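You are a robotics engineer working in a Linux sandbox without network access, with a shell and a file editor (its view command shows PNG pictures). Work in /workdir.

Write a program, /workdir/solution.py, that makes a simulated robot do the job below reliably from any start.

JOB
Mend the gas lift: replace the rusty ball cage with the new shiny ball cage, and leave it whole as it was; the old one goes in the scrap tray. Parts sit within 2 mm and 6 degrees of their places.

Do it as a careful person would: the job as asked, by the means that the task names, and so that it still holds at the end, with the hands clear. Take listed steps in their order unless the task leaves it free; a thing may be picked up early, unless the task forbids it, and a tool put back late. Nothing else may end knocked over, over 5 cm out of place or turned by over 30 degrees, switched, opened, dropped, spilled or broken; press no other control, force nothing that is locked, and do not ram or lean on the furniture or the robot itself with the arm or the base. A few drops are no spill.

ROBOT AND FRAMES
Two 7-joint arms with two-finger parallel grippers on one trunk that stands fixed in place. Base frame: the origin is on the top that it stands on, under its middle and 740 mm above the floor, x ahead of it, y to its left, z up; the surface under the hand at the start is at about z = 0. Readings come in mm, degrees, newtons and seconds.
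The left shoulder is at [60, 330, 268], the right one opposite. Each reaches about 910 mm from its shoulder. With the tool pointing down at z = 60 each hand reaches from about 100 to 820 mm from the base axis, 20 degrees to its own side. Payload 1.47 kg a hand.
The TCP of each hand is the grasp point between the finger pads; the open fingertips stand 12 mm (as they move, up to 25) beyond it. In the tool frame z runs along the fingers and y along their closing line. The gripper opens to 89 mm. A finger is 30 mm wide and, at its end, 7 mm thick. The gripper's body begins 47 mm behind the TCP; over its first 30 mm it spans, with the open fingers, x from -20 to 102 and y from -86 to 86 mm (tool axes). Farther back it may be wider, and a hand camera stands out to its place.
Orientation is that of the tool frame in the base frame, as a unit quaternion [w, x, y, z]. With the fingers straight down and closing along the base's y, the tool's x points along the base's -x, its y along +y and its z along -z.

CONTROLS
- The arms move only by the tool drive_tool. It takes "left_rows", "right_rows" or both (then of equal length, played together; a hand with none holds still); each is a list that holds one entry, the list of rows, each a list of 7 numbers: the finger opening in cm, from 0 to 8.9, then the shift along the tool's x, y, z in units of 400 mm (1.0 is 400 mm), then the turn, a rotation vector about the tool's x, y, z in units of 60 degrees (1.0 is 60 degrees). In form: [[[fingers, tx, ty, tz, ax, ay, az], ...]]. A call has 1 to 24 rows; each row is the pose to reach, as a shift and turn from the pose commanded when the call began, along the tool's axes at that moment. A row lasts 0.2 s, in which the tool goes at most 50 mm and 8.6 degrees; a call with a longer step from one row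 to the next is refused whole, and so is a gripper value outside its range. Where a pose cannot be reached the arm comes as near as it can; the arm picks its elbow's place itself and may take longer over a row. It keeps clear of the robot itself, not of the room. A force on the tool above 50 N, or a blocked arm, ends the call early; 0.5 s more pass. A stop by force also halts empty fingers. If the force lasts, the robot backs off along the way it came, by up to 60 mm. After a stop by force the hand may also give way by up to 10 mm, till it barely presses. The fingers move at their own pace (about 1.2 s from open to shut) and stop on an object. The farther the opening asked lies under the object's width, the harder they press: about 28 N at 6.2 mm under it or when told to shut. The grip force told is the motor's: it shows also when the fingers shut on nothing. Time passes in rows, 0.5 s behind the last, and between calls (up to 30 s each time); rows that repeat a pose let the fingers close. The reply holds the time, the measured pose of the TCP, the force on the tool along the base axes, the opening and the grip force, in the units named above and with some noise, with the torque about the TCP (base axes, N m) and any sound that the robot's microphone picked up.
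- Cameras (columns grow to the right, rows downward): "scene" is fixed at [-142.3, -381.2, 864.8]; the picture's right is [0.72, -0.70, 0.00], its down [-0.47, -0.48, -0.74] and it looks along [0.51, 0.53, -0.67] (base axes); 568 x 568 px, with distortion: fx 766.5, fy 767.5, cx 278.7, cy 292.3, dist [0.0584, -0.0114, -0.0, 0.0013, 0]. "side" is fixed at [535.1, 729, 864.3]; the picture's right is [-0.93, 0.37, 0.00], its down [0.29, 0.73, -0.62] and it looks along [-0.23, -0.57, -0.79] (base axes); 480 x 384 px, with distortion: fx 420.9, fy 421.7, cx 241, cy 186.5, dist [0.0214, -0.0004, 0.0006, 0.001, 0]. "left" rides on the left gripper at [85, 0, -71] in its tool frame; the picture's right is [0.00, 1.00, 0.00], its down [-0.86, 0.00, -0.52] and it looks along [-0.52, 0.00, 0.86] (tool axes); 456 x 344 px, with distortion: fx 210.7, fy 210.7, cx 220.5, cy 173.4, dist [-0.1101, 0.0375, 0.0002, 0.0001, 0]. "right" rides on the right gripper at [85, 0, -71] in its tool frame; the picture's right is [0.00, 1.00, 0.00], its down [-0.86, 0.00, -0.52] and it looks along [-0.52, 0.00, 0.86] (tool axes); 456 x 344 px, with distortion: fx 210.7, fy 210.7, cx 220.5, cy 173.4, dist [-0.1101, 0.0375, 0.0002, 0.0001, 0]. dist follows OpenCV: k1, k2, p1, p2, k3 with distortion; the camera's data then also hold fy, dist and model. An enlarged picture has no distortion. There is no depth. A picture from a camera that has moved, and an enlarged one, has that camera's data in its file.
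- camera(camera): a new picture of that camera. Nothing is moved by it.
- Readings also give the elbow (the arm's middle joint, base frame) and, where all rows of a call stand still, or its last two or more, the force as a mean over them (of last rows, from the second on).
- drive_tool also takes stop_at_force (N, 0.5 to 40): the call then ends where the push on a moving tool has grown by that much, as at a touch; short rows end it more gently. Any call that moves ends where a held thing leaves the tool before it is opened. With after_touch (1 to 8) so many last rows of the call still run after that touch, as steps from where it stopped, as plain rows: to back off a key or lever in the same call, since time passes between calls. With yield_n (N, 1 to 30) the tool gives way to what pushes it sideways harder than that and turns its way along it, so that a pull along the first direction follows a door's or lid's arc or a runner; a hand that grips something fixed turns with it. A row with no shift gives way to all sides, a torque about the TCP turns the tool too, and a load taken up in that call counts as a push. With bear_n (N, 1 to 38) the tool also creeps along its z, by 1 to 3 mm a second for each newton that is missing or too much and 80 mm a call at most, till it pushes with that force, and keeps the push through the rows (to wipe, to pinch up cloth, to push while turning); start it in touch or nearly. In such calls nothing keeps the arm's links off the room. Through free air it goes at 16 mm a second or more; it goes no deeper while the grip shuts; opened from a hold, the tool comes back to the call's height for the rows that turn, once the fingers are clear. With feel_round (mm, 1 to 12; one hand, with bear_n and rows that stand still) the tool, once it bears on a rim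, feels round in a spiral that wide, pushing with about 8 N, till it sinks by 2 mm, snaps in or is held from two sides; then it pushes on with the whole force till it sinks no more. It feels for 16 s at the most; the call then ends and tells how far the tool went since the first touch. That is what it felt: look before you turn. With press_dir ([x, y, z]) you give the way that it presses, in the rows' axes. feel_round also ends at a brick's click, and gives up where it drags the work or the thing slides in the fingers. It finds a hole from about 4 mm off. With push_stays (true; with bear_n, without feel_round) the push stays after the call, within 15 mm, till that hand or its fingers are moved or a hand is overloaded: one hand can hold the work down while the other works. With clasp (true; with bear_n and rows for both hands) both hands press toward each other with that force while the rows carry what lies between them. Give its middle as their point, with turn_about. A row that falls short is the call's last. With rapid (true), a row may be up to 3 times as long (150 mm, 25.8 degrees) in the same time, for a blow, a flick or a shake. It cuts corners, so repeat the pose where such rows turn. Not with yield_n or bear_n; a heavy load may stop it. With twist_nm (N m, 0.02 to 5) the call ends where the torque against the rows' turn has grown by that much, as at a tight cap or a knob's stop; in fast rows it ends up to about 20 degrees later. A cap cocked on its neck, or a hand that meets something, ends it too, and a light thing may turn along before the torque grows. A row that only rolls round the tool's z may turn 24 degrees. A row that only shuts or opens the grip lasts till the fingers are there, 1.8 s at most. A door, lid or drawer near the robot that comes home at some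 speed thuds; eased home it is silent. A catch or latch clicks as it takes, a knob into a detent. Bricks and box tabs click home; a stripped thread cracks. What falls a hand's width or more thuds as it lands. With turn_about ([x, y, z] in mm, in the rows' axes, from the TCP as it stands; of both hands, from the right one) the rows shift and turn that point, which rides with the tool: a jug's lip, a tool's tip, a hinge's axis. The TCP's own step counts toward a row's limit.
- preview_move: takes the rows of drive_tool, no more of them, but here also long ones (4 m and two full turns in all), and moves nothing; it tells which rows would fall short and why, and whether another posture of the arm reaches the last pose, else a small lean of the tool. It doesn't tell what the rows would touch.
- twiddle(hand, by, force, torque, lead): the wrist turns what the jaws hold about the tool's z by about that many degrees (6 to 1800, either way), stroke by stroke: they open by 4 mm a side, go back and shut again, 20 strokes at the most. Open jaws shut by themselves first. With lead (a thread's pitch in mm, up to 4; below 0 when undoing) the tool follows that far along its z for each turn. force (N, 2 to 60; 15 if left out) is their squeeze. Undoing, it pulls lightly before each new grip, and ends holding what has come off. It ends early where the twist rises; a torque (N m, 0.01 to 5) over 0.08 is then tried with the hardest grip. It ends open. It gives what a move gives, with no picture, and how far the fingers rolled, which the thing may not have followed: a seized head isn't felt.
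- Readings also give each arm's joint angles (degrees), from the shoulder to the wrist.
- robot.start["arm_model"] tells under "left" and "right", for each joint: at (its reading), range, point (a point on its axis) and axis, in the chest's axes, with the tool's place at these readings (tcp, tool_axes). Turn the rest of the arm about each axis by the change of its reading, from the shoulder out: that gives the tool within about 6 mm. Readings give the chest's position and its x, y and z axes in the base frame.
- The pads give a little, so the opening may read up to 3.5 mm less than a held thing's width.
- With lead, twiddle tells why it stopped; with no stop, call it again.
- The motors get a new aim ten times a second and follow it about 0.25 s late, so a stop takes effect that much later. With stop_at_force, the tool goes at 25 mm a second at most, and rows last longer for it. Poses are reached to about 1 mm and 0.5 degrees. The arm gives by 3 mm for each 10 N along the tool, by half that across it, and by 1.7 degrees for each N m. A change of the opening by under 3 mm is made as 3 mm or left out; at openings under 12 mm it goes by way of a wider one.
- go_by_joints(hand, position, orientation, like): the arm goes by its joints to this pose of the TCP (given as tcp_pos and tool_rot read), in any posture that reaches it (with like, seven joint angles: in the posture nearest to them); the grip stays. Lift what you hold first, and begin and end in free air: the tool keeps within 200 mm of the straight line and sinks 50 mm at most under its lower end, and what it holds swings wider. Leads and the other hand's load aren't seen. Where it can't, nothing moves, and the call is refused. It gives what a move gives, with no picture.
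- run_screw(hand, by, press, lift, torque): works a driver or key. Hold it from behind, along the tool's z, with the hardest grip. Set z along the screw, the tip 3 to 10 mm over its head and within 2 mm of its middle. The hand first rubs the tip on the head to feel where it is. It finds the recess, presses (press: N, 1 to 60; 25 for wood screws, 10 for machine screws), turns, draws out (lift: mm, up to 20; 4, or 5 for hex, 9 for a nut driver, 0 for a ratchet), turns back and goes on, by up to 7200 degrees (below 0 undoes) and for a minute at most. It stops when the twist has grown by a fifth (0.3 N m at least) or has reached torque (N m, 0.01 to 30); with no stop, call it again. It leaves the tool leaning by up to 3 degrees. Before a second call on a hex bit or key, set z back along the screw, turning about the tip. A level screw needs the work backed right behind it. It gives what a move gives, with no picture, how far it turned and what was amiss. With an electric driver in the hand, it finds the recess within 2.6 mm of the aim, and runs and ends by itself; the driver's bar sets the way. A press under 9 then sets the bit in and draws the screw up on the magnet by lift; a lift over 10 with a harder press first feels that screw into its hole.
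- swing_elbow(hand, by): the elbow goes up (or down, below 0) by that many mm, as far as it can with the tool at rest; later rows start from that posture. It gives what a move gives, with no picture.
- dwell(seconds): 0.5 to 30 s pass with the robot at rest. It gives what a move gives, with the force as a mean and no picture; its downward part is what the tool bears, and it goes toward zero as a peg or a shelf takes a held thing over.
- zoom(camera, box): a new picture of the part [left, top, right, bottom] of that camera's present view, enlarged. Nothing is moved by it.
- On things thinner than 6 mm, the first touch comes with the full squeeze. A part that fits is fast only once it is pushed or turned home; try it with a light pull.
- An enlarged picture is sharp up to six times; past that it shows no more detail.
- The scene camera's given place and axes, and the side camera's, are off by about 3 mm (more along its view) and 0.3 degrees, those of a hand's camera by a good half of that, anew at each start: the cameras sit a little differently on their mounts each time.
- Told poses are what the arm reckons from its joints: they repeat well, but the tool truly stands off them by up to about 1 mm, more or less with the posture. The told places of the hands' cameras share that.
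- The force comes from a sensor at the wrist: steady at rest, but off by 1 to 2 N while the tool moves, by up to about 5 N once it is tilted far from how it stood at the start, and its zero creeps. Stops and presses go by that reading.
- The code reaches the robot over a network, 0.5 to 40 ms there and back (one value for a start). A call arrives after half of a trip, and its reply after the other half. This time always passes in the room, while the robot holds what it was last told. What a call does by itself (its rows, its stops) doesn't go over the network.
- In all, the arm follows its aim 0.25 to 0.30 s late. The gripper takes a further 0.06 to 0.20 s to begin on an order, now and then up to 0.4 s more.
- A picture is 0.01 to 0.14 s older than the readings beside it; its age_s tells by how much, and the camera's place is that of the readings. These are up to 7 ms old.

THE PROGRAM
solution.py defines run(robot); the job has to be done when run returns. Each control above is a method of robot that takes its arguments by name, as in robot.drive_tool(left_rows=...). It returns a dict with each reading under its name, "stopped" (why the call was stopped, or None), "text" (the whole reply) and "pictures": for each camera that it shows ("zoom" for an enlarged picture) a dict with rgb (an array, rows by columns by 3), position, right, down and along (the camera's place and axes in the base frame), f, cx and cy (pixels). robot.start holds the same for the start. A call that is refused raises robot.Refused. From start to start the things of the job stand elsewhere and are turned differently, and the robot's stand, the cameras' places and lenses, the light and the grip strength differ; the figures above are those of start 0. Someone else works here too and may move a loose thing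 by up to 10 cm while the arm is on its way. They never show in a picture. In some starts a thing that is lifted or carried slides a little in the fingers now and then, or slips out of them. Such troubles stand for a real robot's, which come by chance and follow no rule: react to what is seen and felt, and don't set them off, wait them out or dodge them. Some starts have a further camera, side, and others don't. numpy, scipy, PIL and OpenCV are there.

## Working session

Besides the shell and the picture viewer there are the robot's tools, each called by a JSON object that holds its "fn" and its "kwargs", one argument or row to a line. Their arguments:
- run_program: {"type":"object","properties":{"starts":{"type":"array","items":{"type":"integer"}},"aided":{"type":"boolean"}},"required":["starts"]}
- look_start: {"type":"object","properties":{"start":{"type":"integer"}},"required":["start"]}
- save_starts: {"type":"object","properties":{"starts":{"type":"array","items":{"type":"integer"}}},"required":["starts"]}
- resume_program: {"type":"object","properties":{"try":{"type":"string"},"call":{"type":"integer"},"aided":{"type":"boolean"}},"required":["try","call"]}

Start 0 reads:
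clock: 0.0
left_tcp_pos: [347.4, 181.4, 397.4]
left_tool_rot: [0.0, 0.0, 1.0, 0.001]
left_contact_force: [0.0, 0.0, 0.0]
left_wrist_torque: [0.0, 0.0, 0.0]
left_finger_gap: 88.8
left_gripper_force: 0.0
left_joint angles: [68.0, -33.0, -27.0, 114.8, -14.4, 95.1, -136.3]
left_elbow: [37.1, 450.8, 539.0]
right_tcp_pos: [377.3, -104.9, 391.6]
right_tool_rot: [0.0, 0.0, 1.0, -0.001]
right_contact_force: [0.0, 0.0, 0.0]
right_wrist_torque: [0.0, 0.0, 0.0]
right_finger_gap: 88.8
right_gripper_force: 0.1
right_joint angles: [50.0, -16.4, -11.9, 106.4, -3.4, 89.6, -141.4]
right_elbow: [47.1, -362.1, 564.1]
chest position: [0.0, -0.0, 267.8]
chest axes: [[1.0, -0.0002, 0.0], [0.0002, 1.0, 0.0], [0.0, 0.0, 1.0]]
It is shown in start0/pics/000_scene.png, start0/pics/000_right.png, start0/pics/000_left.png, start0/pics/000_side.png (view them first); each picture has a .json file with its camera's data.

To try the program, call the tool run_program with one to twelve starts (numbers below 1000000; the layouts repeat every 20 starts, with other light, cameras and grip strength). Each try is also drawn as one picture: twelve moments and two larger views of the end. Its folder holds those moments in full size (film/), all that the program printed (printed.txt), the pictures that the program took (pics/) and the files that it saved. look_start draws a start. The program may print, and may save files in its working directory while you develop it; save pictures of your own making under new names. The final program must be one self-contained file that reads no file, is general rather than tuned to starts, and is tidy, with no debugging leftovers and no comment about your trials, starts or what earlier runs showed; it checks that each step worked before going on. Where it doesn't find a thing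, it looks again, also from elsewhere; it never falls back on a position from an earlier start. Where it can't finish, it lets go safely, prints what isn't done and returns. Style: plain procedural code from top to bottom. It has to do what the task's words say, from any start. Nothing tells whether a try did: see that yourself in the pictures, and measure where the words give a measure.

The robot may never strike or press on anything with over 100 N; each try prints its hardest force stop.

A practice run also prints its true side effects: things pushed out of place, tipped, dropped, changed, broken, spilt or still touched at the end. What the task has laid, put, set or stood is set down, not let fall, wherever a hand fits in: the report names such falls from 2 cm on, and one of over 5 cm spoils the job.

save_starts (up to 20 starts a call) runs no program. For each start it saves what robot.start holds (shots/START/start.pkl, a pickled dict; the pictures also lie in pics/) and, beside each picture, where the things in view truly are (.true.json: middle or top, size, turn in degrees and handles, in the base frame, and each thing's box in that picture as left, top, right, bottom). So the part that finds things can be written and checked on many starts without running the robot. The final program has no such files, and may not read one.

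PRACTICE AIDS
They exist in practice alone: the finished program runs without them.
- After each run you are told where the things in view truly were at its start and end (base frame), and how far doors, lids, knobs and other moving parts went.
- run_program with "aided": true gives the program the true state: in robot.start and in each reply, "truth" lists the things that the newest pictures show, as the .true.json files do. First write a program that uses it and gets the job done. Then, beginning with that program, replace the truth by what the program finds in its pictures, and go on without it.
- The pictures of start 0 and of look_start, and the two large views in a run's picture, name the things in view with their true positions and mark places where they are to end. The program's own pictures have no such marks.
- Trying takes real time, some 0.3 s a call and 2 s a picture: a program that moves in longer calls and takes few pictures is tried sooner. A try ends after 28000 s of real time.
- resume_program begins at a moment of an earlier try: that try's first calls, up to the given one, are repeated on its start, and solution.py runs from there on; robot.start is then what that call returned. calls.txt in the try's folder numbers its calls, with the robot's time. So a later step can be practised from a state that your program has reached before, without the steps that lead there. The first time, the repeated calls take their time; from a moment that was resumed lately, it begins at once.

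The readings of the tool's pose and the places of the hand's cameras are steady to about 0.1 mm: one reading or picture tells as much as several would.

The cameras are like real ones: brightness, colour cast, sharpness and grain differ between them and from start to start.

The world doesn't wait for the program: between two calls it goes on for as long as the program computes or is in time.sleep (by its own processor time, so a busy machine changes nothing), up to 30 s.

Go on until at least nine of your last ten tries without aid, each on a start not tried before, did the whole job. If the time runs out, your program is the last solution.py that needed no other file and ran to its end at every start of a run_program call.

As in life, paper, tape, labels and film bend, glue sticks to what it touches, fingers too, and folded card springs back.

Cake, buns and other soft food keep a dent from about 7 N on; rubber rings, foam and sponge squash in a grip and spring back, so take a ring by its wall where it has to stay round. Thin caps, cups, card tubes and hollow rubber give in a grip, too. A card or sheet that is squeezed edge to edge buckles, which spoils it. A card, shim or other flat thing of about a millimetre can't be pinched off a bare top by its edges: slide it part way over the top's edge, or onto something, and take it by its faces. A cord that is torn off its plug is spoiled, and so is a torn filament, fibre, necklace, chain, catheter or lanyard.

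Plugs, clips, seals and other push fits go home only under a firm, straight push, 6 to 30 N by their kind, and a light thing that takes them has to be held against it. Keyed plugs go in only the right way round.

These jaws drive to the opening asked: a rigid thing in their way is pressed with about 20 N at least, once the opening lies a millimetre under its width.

```bash
cd /workdir; ls -laR . | head -50; nproc; free -g; python3 -c "import numpy, scipy, cv2, PIL; print(numpy.__version__, scipy.__version__, cv2.__version__, PIL.__version__)"; python3 --version
```

```text
.:
total 16
drwxr-xr-x  4 agent agent 4096 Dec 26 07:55 .
drwxr-xr-x 22 root  root  4096 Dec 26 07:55 ..
drwxr-xr-x  2 agent agent 4096 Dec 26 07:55 pics
drwxr-xr-x  3 agent agent 4096 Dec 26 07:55 start0

./pics:
total 8
drwxr-xr-x 2 agent agent 4096 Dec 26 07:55 .
drwxr-xr-x 4 agent agent 4096 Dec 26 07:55 ..

./start0:
total 12
drwxr-xr-x 3 agent agent 4096 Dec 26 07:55 .
drwxr-xr-x 4 agent agent 4096 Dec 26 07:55 ..
drwxr-xr-x 2 agent agent 4096 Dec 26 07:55 pics

./start0/pics:
total 1128
drwxr-xr-x 2 agent agent   4096 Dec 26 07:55 .
drwxr-xr-x 3 agent agent   4096 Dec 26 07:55 ..
-rw-r--r-- 1 agent agent    269 Jan  1  1970 000_left.json
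-rw-r--r-- 1 agent agent 243033 Jan  1  1970 000_left.png
-rw-r--r-- 1 agent agent    273 Jan  1  1970 000_right.json
-rw-r--r-- 1 agent agent 248508 Jan  1  1970 000_right.png
-rw-r--r-- 1 agent agent    273 Jan  1  1970 000_scene.json
-rw-r--r-- 1 agent agent 374403 Jan  1  1970 000_scene.png
-rw-r--r-- 1 agent agent    272 Jan  1  1970 000_side.json
-rw-r--r-- 1 agent agent 256572 Jan  1  1970 000_side.png
2
               total        used        free      shared  buff/cache   available
Mem:               3           0           3           0           0           3
Swap:              0           0           0
2.3.5 1.16.1 4.12.0 12.3.0
Python 3.13.15
```

View /workdir/start0/pics/000_scene.png

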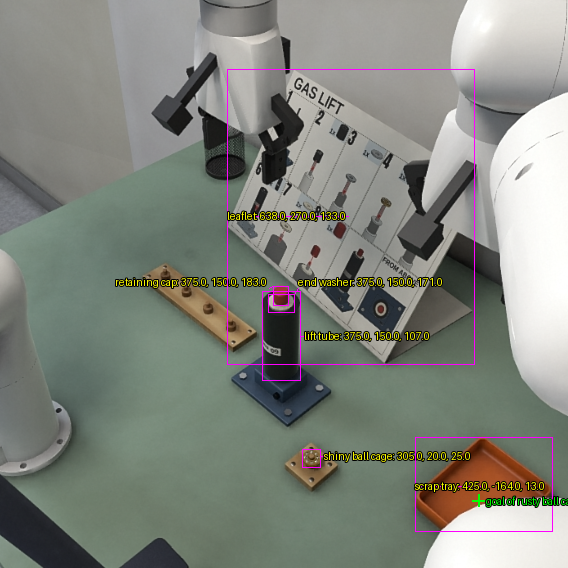

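View /workdir/start0/pics/000_right.png

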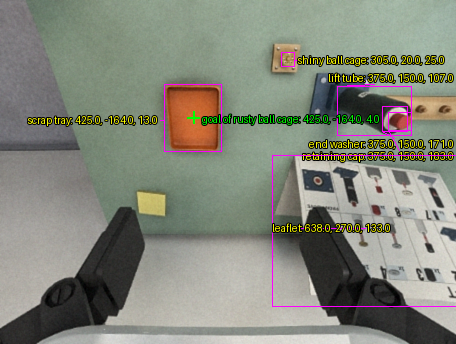

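View /workdir/start0/pics/000_left.png

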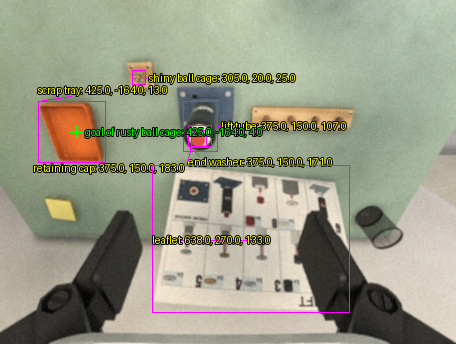

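View /workdir/start0/pics/000_side.png

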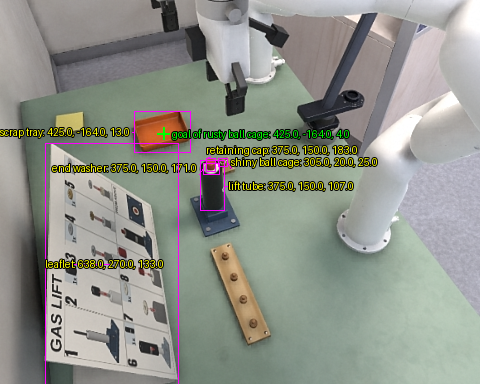

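{"fn": "save_starts", "kwargs": {
  "starts": [0,1,2,3,4,5,6,7,8,9,10,11,12,13,14,15,16,17,18,19]
}}

```text
shots/0: start.pkl, pics/000_scene.true.json, pics/000_right.true.json, pics/000_left.true.json, pics/000_side.true.json
shots/1: start.pkl, pics/000_scene.true.json, pics/000_right.true.json, pics/000_left.true.json, pics/000_side.true.json
shots/2: start.pkl, pics/000_scene.true.json, pics/000_right.true.json, pics/000_left.true.json, pics/000_side.true.json
shots/3: start.pkl, pics/000_scene.true.json, pics/000_right.true.json, pics/000_left.true.json, pics/000_side.true.json
shots/4: start.pkl, pics/000_scene.true.json, pics/000_right.true.json, pics/000_left.true.json, pics/000_side.true.json
shots/5: start.pkl, pics/000_scene.true.json, pics/000_right.true.json, pics/000_left.true.json, pics/000_side.true.json
shots/6: start.pkl, pics/000_scene.true.json, pics/000_right.true.json, pics/000_left.true.json, pics/000_side.true.json
shots/7: start.pkl, pics/000_scene.true.json, pics/000_right.true.json, pics/000_left.true.json, pics/000_side.true.json
shots/8: start.pkl, pics/000_scene.true.json, pics/000_right.true.json, pics/000_left.true.json, pics/000_side.true.json
shots/9: start.pkl, pics/000_scene.true.json, pics/000_right.true.json, pics/000_left.true.json, pics/000_side.true.json
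shots/10: start.pkl, pics/000_scene.true.json, pics/000_right.true.json, pics/000_left.true.json, pics/000_side.true.json
shots/11: start.pkl, pics/000_scene.true.json, pics/000_right.true.json, pics/000_left.true.json, pics/000_side.true.json
shots/12: start.pkl, pics/000_scene.true.json, pics/000_right.true.json, pics/000_left.true.json, pics/000_side.true.json
shots/13: start.pkl, pics/000_scene.true.json, pics/000_right.true.json, pics/000_left.true.json, pics/000_side.true.json
shots/14: start.pkl, pics/000_scene.true.json, pics/000_right.true.json, pics/000_left.true.json, pics/000_side.true.json
shots/15: start.pkl, pics/000_scene.true.json, pics/000_right.true.json, pics/000_left.true.json, pics/000_side.true.json
shots/16: start.pkl, pics/000_scene.true.json, pics/000_right.true.json, pics/000_left.true.json, pics/000_side.true.json
shots/17: start.pkl, pics/000_scene.true.json, pics/000_right.true.json, pics/000_left.true.json, pics/000_side.true.json
shots/18: start.pkl, pics/000_scene.true.json, pics/000_right.true.json, pics/000_left.true.json, pics/000_side.true.json
shots/19: start.pkl, pics/000_scene.true.json, pics/000_right.true.json, pics/000_left.true.json, pics/000_side.true.json
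```

```bash
cd /workdir; cat start0/pics/*.json; ls -R shots | head -40
```

```text
{"position": [263.4, 181.3, 467.5], "right": [-0.0015, 1.0, 0.0008], "down": [0.8557, 0.0009, 0.5174], "along": [0.5174, 0.0015, -0.8557], "f": 210.7, "cx": 220.5, "cy": 173.4, "fy": 210.7, "dist": [-0.1101, 0.0375, 0.0002, 0.0001, 0], "model": "radial", "age_s": 0.09}{"position": [291.3, -104.9, 462.3], "right": [-0.0008, 1.0, -0.0014], "down": [0.8557, 0.0013, 0.5173], "along": [0.5173, -0.0008, -0.8557], "f": 210.7, "cx": 220.5, "cy": 173.4, "fy": 210.7, "dist": [-0.1101, 0.0375, 0.0002, 0.0001, 0], "model": "radial", "age_s": 0.088}{"position": [-142.3, -381.2, 864.8], "right": [0.7178, -0.6963, 0.0], "down": [-0.4692, -0.4837, -0.7388], "along": [0.5144, 0.5303, -0.6739], "f": 766.5, "cx": 278.7, "cy": 292.3, "fy": 767.5, "dist": [0.0584, -0.0114, -0.0, 0.0013, 0], "model": "radial", "age_s": 0.095}{"position": [535.1, 729.0, 864.3], "right": [-0.9306, 0.3659, 0.0], "down": [0.2879, 0.7322, -0.6173], "along": [-0.2259, -0.5745, -0.7868], "f": 420.9, "cx": 241.0, "cy": 186.5, "fy": 421.7, "dist": [0.0214, -0.0004, 0.0006, 0.001, 0], "model": "radial", "age_s": 0.109}shots:
0
1
10
11
12
13
14
15
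16
17
18
19
2
3
4
5
6
7
8
9

shots/0:
pics
start.pkl

shots/0/pics:
000_left.json
000_left.png
000_left.true.json
000_right.json
000_right.png
000_right.true.json
000_scene.json
000_scene.png
000_scene.true.json
000_side.json
000_side.png
000_side.true.json
```

```bash
cd /workdir; cat shots/0/pics/000_scene.true.json; echo; python3 -c "
import pickle
d=pickle.load(open('shots/0/start.pkl','rb'))
for k,v in d.items():
    if k=='pictures':
        for c,p in v.items(): print(c,{a:(b.shape if a=='rgb' else b) for a,b in p.items()})
    else: print(k,':',v)
"
```

```text
{"time_s": 0.0, "things": [{"name": "shiny ball cage", "centre": [305.0, 20.0, 25.0], "size": [24.0, 24.0, 6.0], "yaw": -90.0, "tilt": 0, "foot_top_z": [22.0, 28.0], "box": [302, 449, 320, 467]}, {"name": "lift tube", "centre": [375.0, 150.0, 107.0], "size": [50.0, 50.0, 125.0], "yaw": -90.0, "tilt": 0, "foot_top_z": [45.0, 170.0], "box": [262, 291, 300, 380]}, {"name": "end washer", "centre": [375.0, 150.0, 171.0], "size": [34.0, 34.0, 3.0], "yaw": -90.0, "tilt": 0, "foot_top_z": [170.0, 173.0], "box": [268, 294, 294, 312]}, {"name": "retaining cap", "centre": [375.0, 150.0, 183.0], "size": [20.0, 20.0, 18.0], "yaw": -90.0, "tilt": 0, "foot_top_z": [174.0, 192.0], "box": [273, 286, 288, 305]}, {"name": "scrap tray", "top": [425.0, -164.0, 4.0], "size": [98.0, 128.0], "yaw": -92.0}, {"name": "scrap tray", "centre": [425.0, -164.0, 13.0], "size": [110.0, 140.0, 25.0], "yaw": -92.0, "tilt": 0, "foot_top_z": [0.0, 25.0], "box": [415, 437, 552, 531]}, {"name": "leaflet", "centre": [638.0, 270.0, 133.0], "size": [420.0, 193.0, 265.0], "yaw": -97.0, "tilt": 0, "foot_top_z": [0.0, 265.0], "box": [227, 69, 474, 364]}]}
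stopped : None
text : clock: 0.0
left_tcp_pos: [347.4, 181.4, 397.4]
left_tool_rot: [0.0, 0.0, 1.0, 0.001]
left_contact_force: [0.0, 0.0, 0.0]
left_wrist_torque: [0.0, 0.0, 0.0]
left_finger_gap: 88.8
left_gripper_force: 0.0
left_joint angles: [68.0, -33.0, -27.0, 114.8, -14.4, 95.1, -136.3]
left_elbow: [37.1, 450.8, 539.0]
right_tcp_pos: [377.3, -104.9, 391.6]
right_tool_rot: [0.0, 0.0, 1.0, -0.001]
right_contact_force: [0.0, 0.0, 0.0]
right_wrist_torque: [0.0, 0.0, 0.0]
right_finger_gap: 88.8
right_gripper_force: 0.1
right_joint angles: [50.0, -16.4, -11.9, 106.4, -3.4, 89.6, -141.4]
right_elbow: [47.1, -362.1, 564.1]
chest position: [0.0, -0.0, 267.8]
chest axes: [[1.0, -0.0002, 0.0], [0.0002, 1.0, 0.0], [0.0, 0.0, 1.0]]
clock : 0.0
left_tcp_pos : [347.4, 181.4, 397.4]
left_tool_rot : [0.0, 0.0, 1.0, 0.001]
left_contact_force : [0.0, 0.0, 0.0]
left_wrist_torque : [0.0, 0.0, 0.0]
left_finger_gap : 88.8
left_gripper_force : 0.0
left_joint angles : [68.0, -33.0, -27.0, 114.8, -14.4, 95.1, -136.3]
left_elbow : [37.1, 450.8, 539.0]
right_tcp_pos : [377.3, -104.9, 391.6]
right_tool_rot : [0.0, 0.0, 1.0, -0.001]
right_contact_force : [0.0, 0.0, 0.0]
right_wrist_torque : [0.0, 0.0, 0.0]
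right_finger_gap : 88.8
right_gripper_force : 0.1
right_joint angles : [50.0, -16.4, -11.9, 106.4, -3.4, 89.6, -141.4]
right_elbow : [47.1, -362.1, 564.1]
chest position : [0.0, -0.0, 267.8]
chest axes : [[1.0, -0.0002, 0.0], [0.0002, 1.0, 0.0], [0.0, 0.0, 1.0]]
scene {'position': array([-142.3, -381.2,  864.8]), 'right': array([ 0.7178, -0.6963,  0.    ]), 'down': array([-0.4692, -0.4837, -0.7388]), 'along': array([ 0.5144,  0.5303, -0.6739]), 'f': 766.5, 'cx': 278.7, 'cy': 292.3, 'fy': 767.5, 'dist': array([ 0.0584, -0.0114, -0.    ,  0.0013,  0.    ]), 'model': 'radial', 'age_s': 0.095, 'rgb': (568, 568, 3)}
right {'position': array([ 291.3, -104.9,  462.3]), 'right': array([-8.0e-04,  1.0e+00, -1.4e-03]), 'down': array([0.8557, 0.0013, 0.5173]), 'along': array([ 5.173e-01, -8.000e-04, -8.557e-01]), 'f': 210.7, 'cx': 220.5, 'cy': 173.4, 'fy': 210.7, 'dist': array([-1.101e-01,  3.750e-02,  2.000e-04,  1.000e-04,  0.000e+00]), 'model': 'radial', 'age_s': 0.088, 'rgb': (344, 456, 3)}
left {'position': array([263.4, 181.3, 467.5]), 'right': array([-1.5e-03,  1.0e+00,  8.0e-04]), 'down': array([0.8557, 0.0009, 0.5174]), 'along': array([ 0.5174,  0.0015, -0.8557]), 'f': 210.7, 'cx': 220.5, 'cy': 173.4, 'fy': 210.7, 'dist': array([-1.101e-01,  3.750e-02,  2.000e-04,  1.000e-04,  0.000e+00]), 'model': 'radial', 'age_s': 0.09, 'rgb': (344, 456, 3)}
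side {'position': array([535.1, 729. , 864.3]), 'right': array([-0.9306,  0.3659,  0.    ]), 'down': array([ 0.2879,  0.7322, -0.6173]), 'along': array([-0.2259, -0.5745, -0.7868]), 'f': 420.9, 'cx': 241.0, 'cy': 186.5, 'fy': 421.7, 'dist': array([ 0.0214, -0.0004,  0.0006,  0.001 ,  0.    ]), 'model': 'radial', 'age_s': 0.109, 'rgb': (384, 480, 3)}
arm_model : {'left': {'at': [68.04, -33.0, -26.98, 114.82, -14.4, 95.12, -136.32], 'range': [[-175.0, 175.0], [-116.0, 118.0], [-175.0, 175.0], [-3.0, 181.0], [-175.0, 175.0], [-95.0, 178.0], [-175.0, 175.0]], 'point': [[60.0, 330.0, 0.0], [60.0, 330.0, 0.0], [0.3, 478.0, 245.8], [37.1, 450.5, 271.2], [292.5, 233.7, 376.4], [292.5, 233.7, 376.4], [347.5, 181.3, 279.3]], 'axis': [[0.0, 0.0, -1.0], [0.9275, 0.3739, 0.0], [0.2037, -0.5052, -0.8386], [0.6843, 0.6861, -0.2471], [-0.721, 0.6872, -0.0886], [0.6899, 0.7239, 0.0006], [0.0001, -0.0009, 1.0]], 'slides': [False, False, False, False, False, False, False], 'tcp': [347.5, 181.4, 129.5], 'tool_axes': [[-1.0, -0.0009, 0.0001], [-0.0009, 1.0, 0.0009], [-0.0001, 0.0009, -1.0]]}, 'right': {'at': [50.01, -16.37, -11.92, 106.45, -3.37, 89.64, -141.43], 'range': [[-175.0, 175.0], [-116.0, 118.0], [-175.0, 175.0], [-3.0, 181.0], [-175.0, 175.0], [-95.0, 178.0], [-175.0, 175.0]], 'point': [[60.0, -330.0, 0.0], [60.0, -330.0, 0.0], [6.9, -393.3, 281.2], [46.9, -362.5, 295.6], [317.9, -152.0, 370.5], [317.9, -152.0, 370.5], [377.3, -104.7, 273.5]], 'axis': [[0.0, 0.0, 1.0], [-0.7662, 0.6426, 0.0], [-0.1811, -0.2159, 0.9595], [-0.6224, 0.7806, 0.0582], [0.7816, 0.6237, -0.0072], [-0.6238, 0.7816, -0.0007], [-0.0002, -0.0011, -1.0]], 'slides': [False, False, False, False, False, False, False], 'tcp': [377.2, -104.9, 123.7], 'tool_axes': [[-1.0, -0.0004, 0.0002], [-0.0004, 1.0, -0.0011],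 [-0.0002, -0.0011, -1.0]]}}
```

```bash
cd /workdir; python3 -c "
import json,glob
for s in range(20):
    seen={}
    for f in glob.glob(f'shots/{s}/pics/*.true.json'):
        t=json.load(open(f))
        if isinstance(t,dict): t=t.get('things',t)
        for o in t: seen[o['name']]=o
    print(s)
    for n,o in seen.items(): print('   ',{k:v for k,v in o.items() if k!='box'})
" | head -150
python3 -c "
from PIL import Image
W=Image.new('RGB',(5*400,4*400))
for s in range(20):
    W.paste(Image.open(f'shots/{s}/pics/000_scene.png').resize((400,400)),((s%5)*400,(s//5)*400))
W.save('pics/all_scene.png')
"
```

```text
0
    {'name': 'shiny ball cage', 'centre': [305.0, 20.0, 25.0], 'size': [24.0, 24.0, 6.0], 'yaw': -90.0, 'tilt': 0, 'foot_top_z': [22.0, 28.0]}
    {'name': 'lift tube', 'centre': [375.0, 150.0, 107.0], 'size': [50.0, 50.0, 125.0], 'yaw': -90.0, 'tilt': 0, 'foot_top_z': [45.0, 170.0]}
    {'name': 'end washer', 'centre': [375.0, 150.0, 171.0], 'size': [34.0, 34.0, 3.0], 'yaw': -90.0, 'tilt': 0, 'foot_top_z': [170.0, 173.0]}
    {'name': 'retaining cap', 'centre': [375.0, 150.0, 183.0], 'size': [20.0, 20.0, 18.0], 'yaw': -90.0, 'tilt': 0, 'foot_top_z': [174.0, 192.0]}
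    {'name': 'scrap tray', 'centre': [425.0, -164.0, 13.0], 'size': [110.0, 140.0, 25.0], 'yaw': -92.0, 'tilt': 0, 'foot_top_z': [0.0, 25.0]}
    {'name': 'leaflet', 'centre': [638.0, 270.0, 133.0], 'size': [420.0, 193.0, 265.0], 'yaw': -97.0, 'tilt': 0, 'foot_top_z': [0.0, 265.0]}
1
    {'name': 'shiny ball cage', 'centre': [305.0, -30.0, 25.0], 'size': [24.0, 24.0, 6.0], 'yaw': -90.0, 'tilt': 0, 'foot_top_z': [22.0, 28.0]}
    {'name': 'lift tube', 'centre': [375.0, 100.0, 107.0], 'size': [50.0, 50.0, 125.0], 'yaw': -90.0, 'tilt': 0, 'foot_top_z': [45.0, 170.0]}
    {'name': 'end washer', 'centre': [375.0, 100.0, 171.0], 'size': [34.0, 34.0, 3.0], 'yaw': -90.0, 'tilt': 0, 'foot_top_z': [170.0, 173.0]}
    {'name': 'retaining cap', 'centre': [375.0, 100.0, 183.0], 'size': [20.0, 20.0, 18.0], 'yaw': -90.0, 'tilt': 0, 'foot_top_z': [174.0, 192.0]}
    {'name': 'scrap tray', 'centre': [238.0, -118.0, 13.0], 'size': [110.0, 140.0, 25.0], 'yaw': 93.0, 'tilt': 0, 'foot_top_z': [0.0, 25.0]}
    {'name': 'leaflet', 'centre': [570.0, 87.0, 133.0], 'size': [420.0, 193.0, 265.0], 'yaw': -75.0, 'tilt': 0, 'foot_top_z': [0.0, 265.0]}
2
    {'name': 'shiny ball cage', 'centre': [205.0, -80.0, 25.0], 'size': [24.0, 24.0, 6.0], 'yaw': -90.0, 'tilt': 0, 'foot_top_z': [22.0, 28.0]}
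    {'name': 'lift tube', 'centre': [275.0, 50.0, 107.0], 'size': [50.0, 50.0, 125.0], 'yaw': -90.0, 'tilt': 0, 'foot_top_z': [45.0, 170.0]}
    {'name': 'end washer', 'centre': [275.0, 50.0, 171.0], 'size': [34.0, 34.0, 3.0], 'yaw': -90.0, 'tilt': 0, 'foot_top_z': [170.0, 173.0]}
    {'name': 'retaining cap', 'centre': [275.0, 50.0, 183.0], 'size': [20.0, 20.0, 18.0], 'yaw': -90.0, 'tilt': 0, 'foot_top_z': [174.0, 192.0]}
    {'name': 'scrap tray', 'centre': [247.0, -244.0, 13.0], 'size': [110.0, 140.0, 25.0], 'yaw': -66.0, 'tilt': 0, 'foot_top_z': [0.0, 25.0]}
    {'name': 'leaflet', 'centre': [536.0, 104.0, 133.0], 'size': [420.0, 193.0, 265.0], 'yaw': -83.0, 'tilt': 0, 'foot_top_z': [0.0, 265.0]}
3
    {'name': 'shiny ball cage', 'centre': [305.0, -130.0, 25.0], 'size': [24.0, 24.0, 6.0], 'yaw': -90.0, 'tilt': 0, 'foot_top_z': [22.0, 28.0]}
    {'name': 'lift tube', 'centre': [375.0, 0.0, 107.0], 'size': [50.0, 50.0, 125.0], 'yaw': -90.0, 'tilt': 0, 'foot_top_z': [45.0, 170.0]}
    {'name': 'end washer', 'centre': [375.0, 0.0, 171.0], 'size': [34.0, 34.0, 3.0], 'yaw': -90.0, 'tilt': 0, 'foot_top_z': [170.0, 173.0]}
    {'name': 'retaining cap', 'centre': [375.0, 0.0, 183.0], 'size': [20.0, 20.0, 18.0], 'yaw': -90.0, 'tilt': 0, 'foot_top_z': [174.0, 192.0]}
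    {'name': 'scrap tray', 'centre': [345.0, -252.0, 13.0], 'size': [110.0, 140.0, 25.0], 'yaw': -85.0, 'tilt': 0, 'foot_top_z': [0.0, 25.0]}
    {'name': 'leaflet', 'centre': [627.0, 5.0, 133.0], 'size': [420.0, 193.0, 265.0], 'yaw': -75.0, 'tilt': 0, 'foot_top_z': [0.0, 265.0]}
4
    {'name': 'shiny ball cage', 'centre': [305.0, -180.0, 25.0], 'size': [24.0, 24.0, 6.0], 'yaw': -90.0, 'tilt': 0, 'foot_top_z': [22.0, 28.0]}
    {'name': 'lift tube', 'centre': [375.0, -50.0, 107.0], 'size': [50.0, 50.0, 125.0], 'yaw': -90.0, 'tilt': 0, 'foot_top_z': [45.0, 170.0]}
    {'name': 'end washer', 'centre': [375.0, -50.0, 171.0], 'size': [34.0, 34.0, 3.0], 'yaw': -90.0, 'tilt': 0, 'foot_top_z': [170.0, 173.0]}
    {'name': 'retaining cap', 'centre': [375.0, -50.0, 183.0], 'size': [20.0, 20.0, 18.0], 'yaw': -90.0, 'tilt': 0, 'foot_top_z': [174.0, 192.0]}
    {'name': 'scrap tray', 'centre': [265.0, -317.0, 13.0], 'size': [110.0, 140.0, 25.0], 'yaw': -75.0, 'tilt': 0, 'foot_top_z': [0.0, 25.0]}
    {'name': 'leaflet', 'centre': [568.0, 60.0, 133.0], 'size': [420.0, 193.0, 265.0], 'yaw': -87.0, 'tilt': 0, 'foot_top_z': [0.0, 265.0]}
    {'name': 'sticky notes', 'centre': [665.0, -500.0, 5.0], 'size': [76.0, 76.0, 10.0], 'yaw': -98.0, 'tilt': 0, 'foot_top_z': [0.0, 10.0]}
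5
    {'name': 'shiny ball cage', 'centre': [305.0, -130.0, 25.0], 'size': [24.0, 24.0, 6.0], 'yaw': -90.0, 'tilt': 0, 'foot_top_z': [22.0, 28.0]}
    {'name': 'lift tube', 'centre': [375.0, 0.0, 107.0], 'size': [50.0, 50.0, 125.0], 'yaw': -90.0, 'tilt': 0, 'foot_top_z': [45.0, 170.0]}
    {'name': 'end washer', 'centre': [375.0, 0.0, 171.0], 'size': [34.0, 34.0, 3.0], 'yaw': -90.0, 'tilt': 0, 'foot_top_z': [170.0, 173.0]}
    {'name': 'retaining cap', 'centre': [375.0, 0.0, 183.0], 'size': [20.0, 20.0, 18.0], 'yaw': -90.0, 'tilt': 0, 'foot_top_z': [174.0, 192.0]}
    {'name': 'scrap tray', 'centre': [481.0, -171.0, 13.0], 'size': [110.0, 140.0, 25.0], 'yaw': -94.0, 'tilt': 0, 'foot_top_z': [0.0, 25.0]}
    {'name': 'leaflet', 'centre': [556.0, 127.0, 133.0], 'size': [420.0, 193.0, 265.0], 'yaw': -93.0, 'tilt': 0, 'foot_top_z': [0.0, 265.0]}
6
    {'name': 'shiny ball cage', 'centre': [305.0, -130.0, 25.0], 'size': [24.0, 24.0, 6.0], 'yaw': -90.0, 'tilt': 0, 'foot_top_z': [22.0, 28.0]}
    {'name': 'lift tube', 'centre': [375.0, 0.0, 107.0], 'size': [50.0, 50.0, 125.0], 'yaw': -90.0, 'tilt': 0, 'foot_top_z': [45.0, 170.0]}
    {'name': 'end washer', 'centre': [375.0, 0.0, 171.0], 'size': [34.0, 34.0, 3.0], 'yaw': -90.0, 'tilt': 0, 'foot_top_z': [170.0, 173.0]}
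    {'name': 'retaining cap', 'centre': [375.0, 0.0, 183.0], 'size': [20.0, 20.0, 18.0], 'yaw': -90.0, 'tilt': 0, 'foot_top_z': [174.0, 192.0]}
    {'name': 'scrap tray', 'centre': [416.0, -157.0, 13.0], 'size': [110.0, 140.0, 25.0], 'yaw': 28.0, 'tilt': 0, 'foot_top_z': [0.0, 25.0]}
7
    {'name': 'shiny ball cage', 'centre': [305.0, -80.0, 25.0], 'size': [24.0, 24.0, 6.0], 'yaw': -90.0, 'tilt': 0, 'foot_top_z': [22.0, 28.0]}
    {'name': 'lift tube', 'centre': [375.0, 50.0, 107.0], 'size': [50.0, 50.0, 125.0], 'yaw': -90.0, 'tilt': 0, 'foot_top_z': [45.0, 170.0]}
    {'name': 'end washer', 'centre': [375.0, 50.0, 171.0], 'size': [34.0, 34.0, 3.0], 'yaw': -90.0, 'tilt': 0, 'foot_top_z': [170.0, 173.0]}
    {'name': 'retaining cap', 'centre': [375.0, 50.0, 183.0], 'size': [20.0, 20.0, 18.0], 'yaw': -90.0, 'tilt': 0, 'foot_top_z': [174.0, 192.0]}
    {'name': 'scrap tray', 'centre': [426.0, -129.0, 13.0], 'size': [110.0, 140.0, 25.0], 'yaw': -122.0, 'tilt': 0, 'foot_top_z': [0.0, 25.0]}
8
    {'name': 'shiny ball cage', 'centre': [305.0, -130.0, 25.0], 'size': [24.0, 24.0, 6.0], 'yaw': -90.0, 'tilt': 0, 'foot_top_z': [22.0, 28.0]}
    {'name': 'lift tube', 'centre': [375.0, 0.0, 107.0], 'size': [50.0, 50.0, 125.0], 'yaw': -90.0, 'tilt': 0, 'foot_top_z': [45.0, 170.0]}
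    {'name': 'end washer', 'centre': [375.0, 0.0, 171.0], 'size': [34.0, 34.0, 3.0], 'yaw': -90.0, 'tilt': 0, 'foot_top_z': [170.0, 173.0]}
    {'name': 'retaining cap', 'centre': [375.0, 0.0, 183.0], 'size': [20.0, 20.0, 18.0], 'yaw': -90.0, 'tilt': 0, 'foot_top_z': [174.0, 192.0]}
    {'name': 'scrap tray', 'centre': [390.0, -247.0, 13.0], 'size': [110.0, 140.0, 25.0], 'yaw': -52.0, 'tilt': 0, 'foot_top_z': [0.0, 25.0]}
    {'name': 'leaflet', 'centre': [627.0, 104.0, 133.0], 'size': [420.0, 193.0, 265.0], 'yaw': -80.0, 'tilt': 0, 'foot_top_z': [0.0, 265.0]}
9
    {'name': 'shiny ball cage', 'centre': [305.0, -130.0, 25.0], 'size': [24.0, 24.0, 6.0], 'yaw': -90.0, 'tilt': 0, 'foot_top_z': [22.0, 28.0]}
    {'name': 'lift tube', 'centre': [375.0, 0.0, 107.0], 'size': [50.0, 50.0, 125.0], 'yaw': -90.0, 'tilt': 0, 'foot_top_z': [45.0, 170.0]}
    {'name': 'end washer', 'centre': [375.0, 0.0, 171.0], 'size': [34.0, 34.0, 3.0], 'yaw': -90.0, 'tilt': 0, 'foot_top_z': [170.0, 173.0]}
    {'name': 'retaining cap', 'centre': [375.0, 0.0, 183.0], 'size': [20.0, 20.0, 18.0], 'yaw': -90.0, 'tilt': 0, 'foot_top_z': [174.0, 192.0]}
    {'name': 'scrap tray', 'top': [180.0, -41.0, 4.0], 'size': [98.0, 128.0], 'yaw': -23.0}
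    {'name': 'leaflet', 'centre': [566.0, 82.0, 133.0], 'size': [420.0, 193.0, 265.0], 'yaw': -95.0, 'tilt': 0, 'foot_top_z': [0.0, 265.0]}
10
    {'name': 'shiny ball cage', 'centre': [205.0, 70.0, 25.0], 'size': [24.0, 24.0, 6.0], 'yaw': -90.0, 'tilt': 0, 'foot_top_z': [22.0, 28.0]}
    {'name': 'lift tube', 'centre': [275.0, 200.0, 107.0], 'size': [50.0, 50.0, 125.0], 'yaw': -90.0, 'tilt': 0, 'foot_top_z': [45.0, 170.0]}
    {'name': 'end washer', 'centre': [275.0, 200.0, 171.0], 'size': [34.0, 34.0, 3.0], 'yaw': -90.0, 'tilt': 0, 'foot_top_z': [170.0, 173.0]}
    {'name': 'retaining cap', 'centre': [275.0, 200.0, 183.0], 'size': [20.0, 20.0, 18.0], 'yaw': -90.0, 'tilt': 0, 'foot_top_z': [174.0, 192.0]}
    {'name': 'scrap tray', 'top': [175.0, -66.0, 4.0], 'size': [98.0, 128.0], 'yaw': -118.0}
    {'name': 'leaflet', 'centre': [535.0, 210.0, 133.0], 'size': [420.0, 193.0, 265.0], 'yaw': -81.0, 'tilt': 0, 'foot_top_z': [0.0, 265.0]}
11
    {'name': 'shiny ball cage', 'centre': [255.0, -30.0, 25.0], 'size': [24.0, 24.0, 6.0], 'yaw': -90.0, 'tilt': 0, 'foot_top_z': [22.0, 28.0]}
    {'name': 'lift tube', 'centre': [325.0, 100.0, 107.0], 'size': [50.0, 50.0, 125.0], 'yaw': -90.0, 'tilt': 0, 'foot_top_z': [45.0, 170.0]}
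    {'name': 'end washer', 'centre': [325.0, 100.0, 171.0], 'size': [34.0, 34.0, 3.0], 'yaw': -90.0, 'tilt': 0, 'foot_top_z': [170.0, 173.0]}
    {'name': 'retaining cap', 'centre': [325.0, 100.0, 183.0], 'size': [20.0, 20.0, 18.0], 'yaw': -90.0, 'tilt': 0, 'foot_top_z': [174.0, 192.0]}
    {'name': 'scrap tray', 'centre': [300.0, -143.0, 13.0], 'size': [110.0, 140.0, 25.0], 'yaw': -94.0, 'tilt': 0, 'foot_top_z': [0.0, 25.0]}
    {'name': 'leaflet', 'centre': [610.0, 30.0, 133.0], 'size': [420.0, 193.0, 265.0], 'yaw': -93.0, 'tilt': 0, 'foot_top_z': [0.0, 265.0]}
12
    {'name': 'shiny ball cage', 'centre': [305.0, -30.0, 25.0], 'size': [24.0, 24.0, 6.0], 'yaw': -90.0, 'tilt': 0, 'foot_top_z': [22.0, 28.0]}
    {'name': 'lift tube', 'centre': [375.0, 100.0, 107.0], 'size': [50.0, 50.0, 125.0], 'yaw': -90.0, 'tilt': 0, 'foot_top_z': [45.0, 170.0]}
    {'name': 'end washer', 'centre': [375.0, 100.0, 171.0], 'size': [34.0, 34.0, 3.0], 'yaw': -90.0, 'tilt': 0, 'foot_top_z': [170.0, 173.0]}
    {'name': 'retaining cap', 'centre': [375.0, 100.0, 183.0], 'size': [20.0, 20.0, 18.0], 'yaw': -90.0, 'tilt': 0, 'foot_top_z': [174.0, 192.0]}
    {'name': 'scrap tray', 'centre': [300.0, -146.0, 13.0], 'size': [110.0, 140.0, 25.0], 'yaw': -60.0, 'tilt': 0, 'foot_top_z': [0.0, 25.0]}
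    {'name': 'leaflet', 'centre': [626.0, 118.0, 133.0], 'size': [420.0, 193.0, 265.0], 'yaw': -79.0, 'tilt': 0, 'foot_top_z': [0.0, 265.0]}
13
    {'name': 'shiny ball cage', 'centre': [305.0, -30.0, 25.0], 'size': [24.0, 24.0, 6.0], 'yaw': -90.0, 'tilt': 0, 'foot_top_z': [22.0, 28.0]}
    {'name': 'lift tube', 'centre': [375.0, 100.0, 107.0], 'size': [50.0, 50.0, 125.0], 'yaw': -90.0, 'tilt': 0, 'foot_top_z': [45.0, 170.0]}
    {'name': 'end washer', 'centre': [375.0, 100.0, 171.0], 'size': [34.0, 34.0, 3.0], 'yaw': -90.0, 'tilt': 0, 'foot_top_z': [170.0, 173.0]}
    {'name': 'retaining cap', 'centre': [375.0, 100.0, 183.0], 'size': [20.0, 20.0, 18.0], 'yaw': -90.0, 'tilt': 0, 'foot_top_z': [174.0, 192.0]}
    {'name': 'scrap tray', 'top': [240.0, -183.0, 4.0], 'size': [98.0, 128.0], 'yaw': -87.0}
14
    {'name': 'shiny ball cage', 'centre': [305.0, -80.0, 25.0], 'size': [24.0, 24.0, 6.0], 'yaw': -90.0, 'tilt': 0, 'foot_top_z': [22.0, 28.0]}
    {'name': 'lift tube', 'centre': [375.0, 50.0, 107.0], 'size': [50.0, 50.0, 125.0], 'yaw': -90.0, 'tilt': 0, 'foot_top_z': [45.0, 170.0]}
    {'name': 'end washer', 'centre': [375.0, 50.0, 171.0], 'size': [34.0, 34.0, 3.0], 'yaw': -90.0, 'tilt': 0, 'foot_top_z': [170.0, 173.0]}
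    {'name': 'retaining cap', 'centre': [375.0, 50.0, 183.0], 'size': [20.0, 20.0, 18.0], 'yaw': -90.0, 'tilt': 0, 'foot_top_z': [174.0, 192.0]}
    {'name': 'scrap tray', 'top': [322.0, -239.0, 4.0], 'size': [98.0, 128.0], 'yaw': -116.0}
    {'name': 'leaflet', 'centre': [642.0, 130.0, 133.0], 'size': [420.0, 193.0, 265.0], 'yaw': -100.0, 'tilt': 0, 'foot_top_z': [0.0, 265.0]}
15
    {'name': 'shiny ball cage', 'centre': [105.0, 70.0, 25.0], 'size': [24.0, 24.0, 6.0], 'yaw': -90.0, 'tilt': 0, 'foot_top_z': [22.0, 28.0]}
    {'name': 'lift tube', 'centre': [175.0, 200.0, 107.0], 'size': [50.0, 50.0, 125.0], 'yaw': -90.0, 'tilt': 0, 'foot_top_z': [45.0, 170.0]}
    {'name': 'end washer', 'centre': [175.0, 200.0, 171.0], 'size': [34.0, 34.0, 3.0], 'yaw': -90.0, 'tilt': 0, 'foot_top_z': [170.0, 173.0]}
    {'name': 'retaining cap', 'centre': [175.0, 200.0, 183.0], 'size': [20.0, 20.0, 18.0], 'yaw': -90.0, 'tilt': 0, 'foot_top_z': [174.0, 192.0]}
    {'name': 'scrap tray', 'top': [137.0, -79.0, 4.0], 'size': [98.0, 128.0], 'yaw': -80.0}
    {'name': 'leaflet', 'centre': [435.0, 214.0, 133.0], 'size': [420.0, 193.0, 265.0], 'yaw': -83.0, 'tilt': 0, 'foot_top_z': [0.0, 265.0]}
16
    {'name': 'shiny ball cage', 'centre': [255.0, 20.0, 25.0], 'size': [24.0, 24.0, 6.0], 'yaw': -90.0, 'tilt': 0, 'foot_top_z': [22.0, 28.0]}
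    {'name': 'lift tube', 'centre': [325.0, 150.0, 107.0], 'size': [50.0, 50.0, 125.0], 'yaw': -90.0, 'tilt': 0, 'foot_top_z': [45.0, 170.0]}
    {'name': 'end washer', 'centre': [325.0, 150.0, 171.0], 'size': [34.0, 34.0, 3.0], 'yaw': -90.0, 'tilt': 0, 'foot_top_z': [170.0, 173.0]}
    {'name': 'retaining cap', 'centre': [325.0, 150.0, 183.0], 'size': [20.0, 20.0, 18.0], 'yaw': -90.0, 'tilt': 0, 'foot_top_z': [174.0, 192.0]}
    {'name': 'scrap tray', 'top': [307.0, -127.0, 4.0], 'size': [98.0, 128.0], 'yaw': -119.0}
    {'name': 'leaflet', 'centre': [589.0, 111.0, 133.0], 'size': [420.0, 193.0, 265.0], 'yaw': -101.0, 'tilt': 0, 'foot_top_z': [0.0, 265.0]}
17
    {'name': 'shiny ball cage', 'centre': [305.0, -130.0, 25.0], 'size': [24.0, 24.0, 6.0], 'yaw': -90.0, 'tilt': 0, 'foot_top_z': [22.0, 28.0]}
    {'name': 'lift tube', 'centre': [375.0, 0.0, 107.0], 'size': [50.0, 50.0, 125.0], 'yaw': -90.0, 'tilt': 0, 'foot_top_z': [45.0, 170.0]}
    {'name': 'end washer', 'centre': [375.0, 0.0, 171.0], 'size': [34.0, 34.0, 3.0], 'yaw': -90.0, 'tilt': 0, 'foot_top_z': [170.0, 173.0]}
    {'name': 'retaining cap', 'centre': [375.0, 0.0, 183.0], 'size': [20.0, 20.0, 18.0], 'yaw': -90.0, 'tilt': 0, 'foot_top_z': [174.0, 192.0]}
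    {'name': 'scrap tray', 'centre': [273.0, -277.0, 13.0], 'size': [110.0, 140.0, 25.0], 'yaw': -89.0, 'tilt': 0, 'foot_top_z': [0.0, 25.0]}
    {'name': 'leaflet', 'centre': [582.0, 122.0, 133.0], 'size': [420.0, 193.0, 265.0], 'yaw': -93.0, 'tilt': 0, 'foot_top_z': [0.0, 265.0]}
18
    {'name': 'shiny ball cage', 'centre': [255.0, -80.0, 25.0], 'size': [24.0, 24.0, 6.0], 'yaw': -90.0, 'tilt': 0, 'foot_top_z': [22.0, 28.0]}
    {'name': 'lift tube', 'centre': [325.0, 50.0, 107.0], 'size': [50.0, 50.0, 125.0], 'yaw': -90.0, 'tilt': 0, 'foot_top_z': [45.0, 170.0]}
    {'name': 'end washer', 'centre': [325.0, 50.0, 171.0], 'size': [34.0, 34.0, 3.0], 'yaw': -90.0, 'tilt': 0, 'foot_top_z': [170.0, 173.0]}
    {'name': 'retaining cap', 'centre': [325.0, 50.0, 183.0], 'size': [20.0, 20.0, 18.0], 'yaw': -90.0, 'tilt': 0, 'foot_top_z': [174.0, 192.0]}
    {'name': 'scrap tray', 'centre': [426.0, -216.0, 13.0], 'size': [110.0, 140.0, 25.0], 'yaw': -117.0, 'tilt': 0, 'foot_top_z': [0.0, 25.0]}
    {'name': 'leaflet', 'centre': [481.0, 162.0, 133.0], 'size': [420.0, 193.0, 265.0], 'yaw': -89.0, 'tilt': 0, 'foot_top_z': [0.0, 265.0]}
19
    {'name': 'shiny ball cage', 'centre': [205.0, 70.0, 25.0], 'size': [24.0, 24.0, 6.0], 'yaw': -90.0, 'tilt': 0, 'foot_top_z': [22.0, 28.0]}
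    {'name': 'lift tube', 'centre': [275.0, 200.0, 107.0], 'size': [50.0, 50.0, 125.0], 'yaw': -90.0, 'tilt': 0, 'foot_top_z': [45.0, 170.0]}
    {'name': 'end washer', 'centre': [275.0, 200.0, 171.0], 'size': [34.0, 34.0, 3.0], 'yaw': -90.0, 'tilt': 0, 'foot_top_z': [170.0, 173.0]}
    {'name': 'retaining cap', 'centre': [275.0, 200.0, 183.0], 'size': [20.0, 20.0, 18.0], 'yaw': -90.0, 'tilt': 0, 'foot_top_z': [174.0, 192.0]}
    {'name': 'scrap tray', 'top': [266.0, -63.0, 4.0], 'size': [98.0, 128.0], 'yaw': -99.0}
    {'name': 'leaflet', 'centre': [508.0, 150.0, 133.0], 'size': [420.0, 193.0, 265.0], 'yaw': -88.0, 'tilt': 0, 'foot_top_z': [0.0, 265.0]}
```

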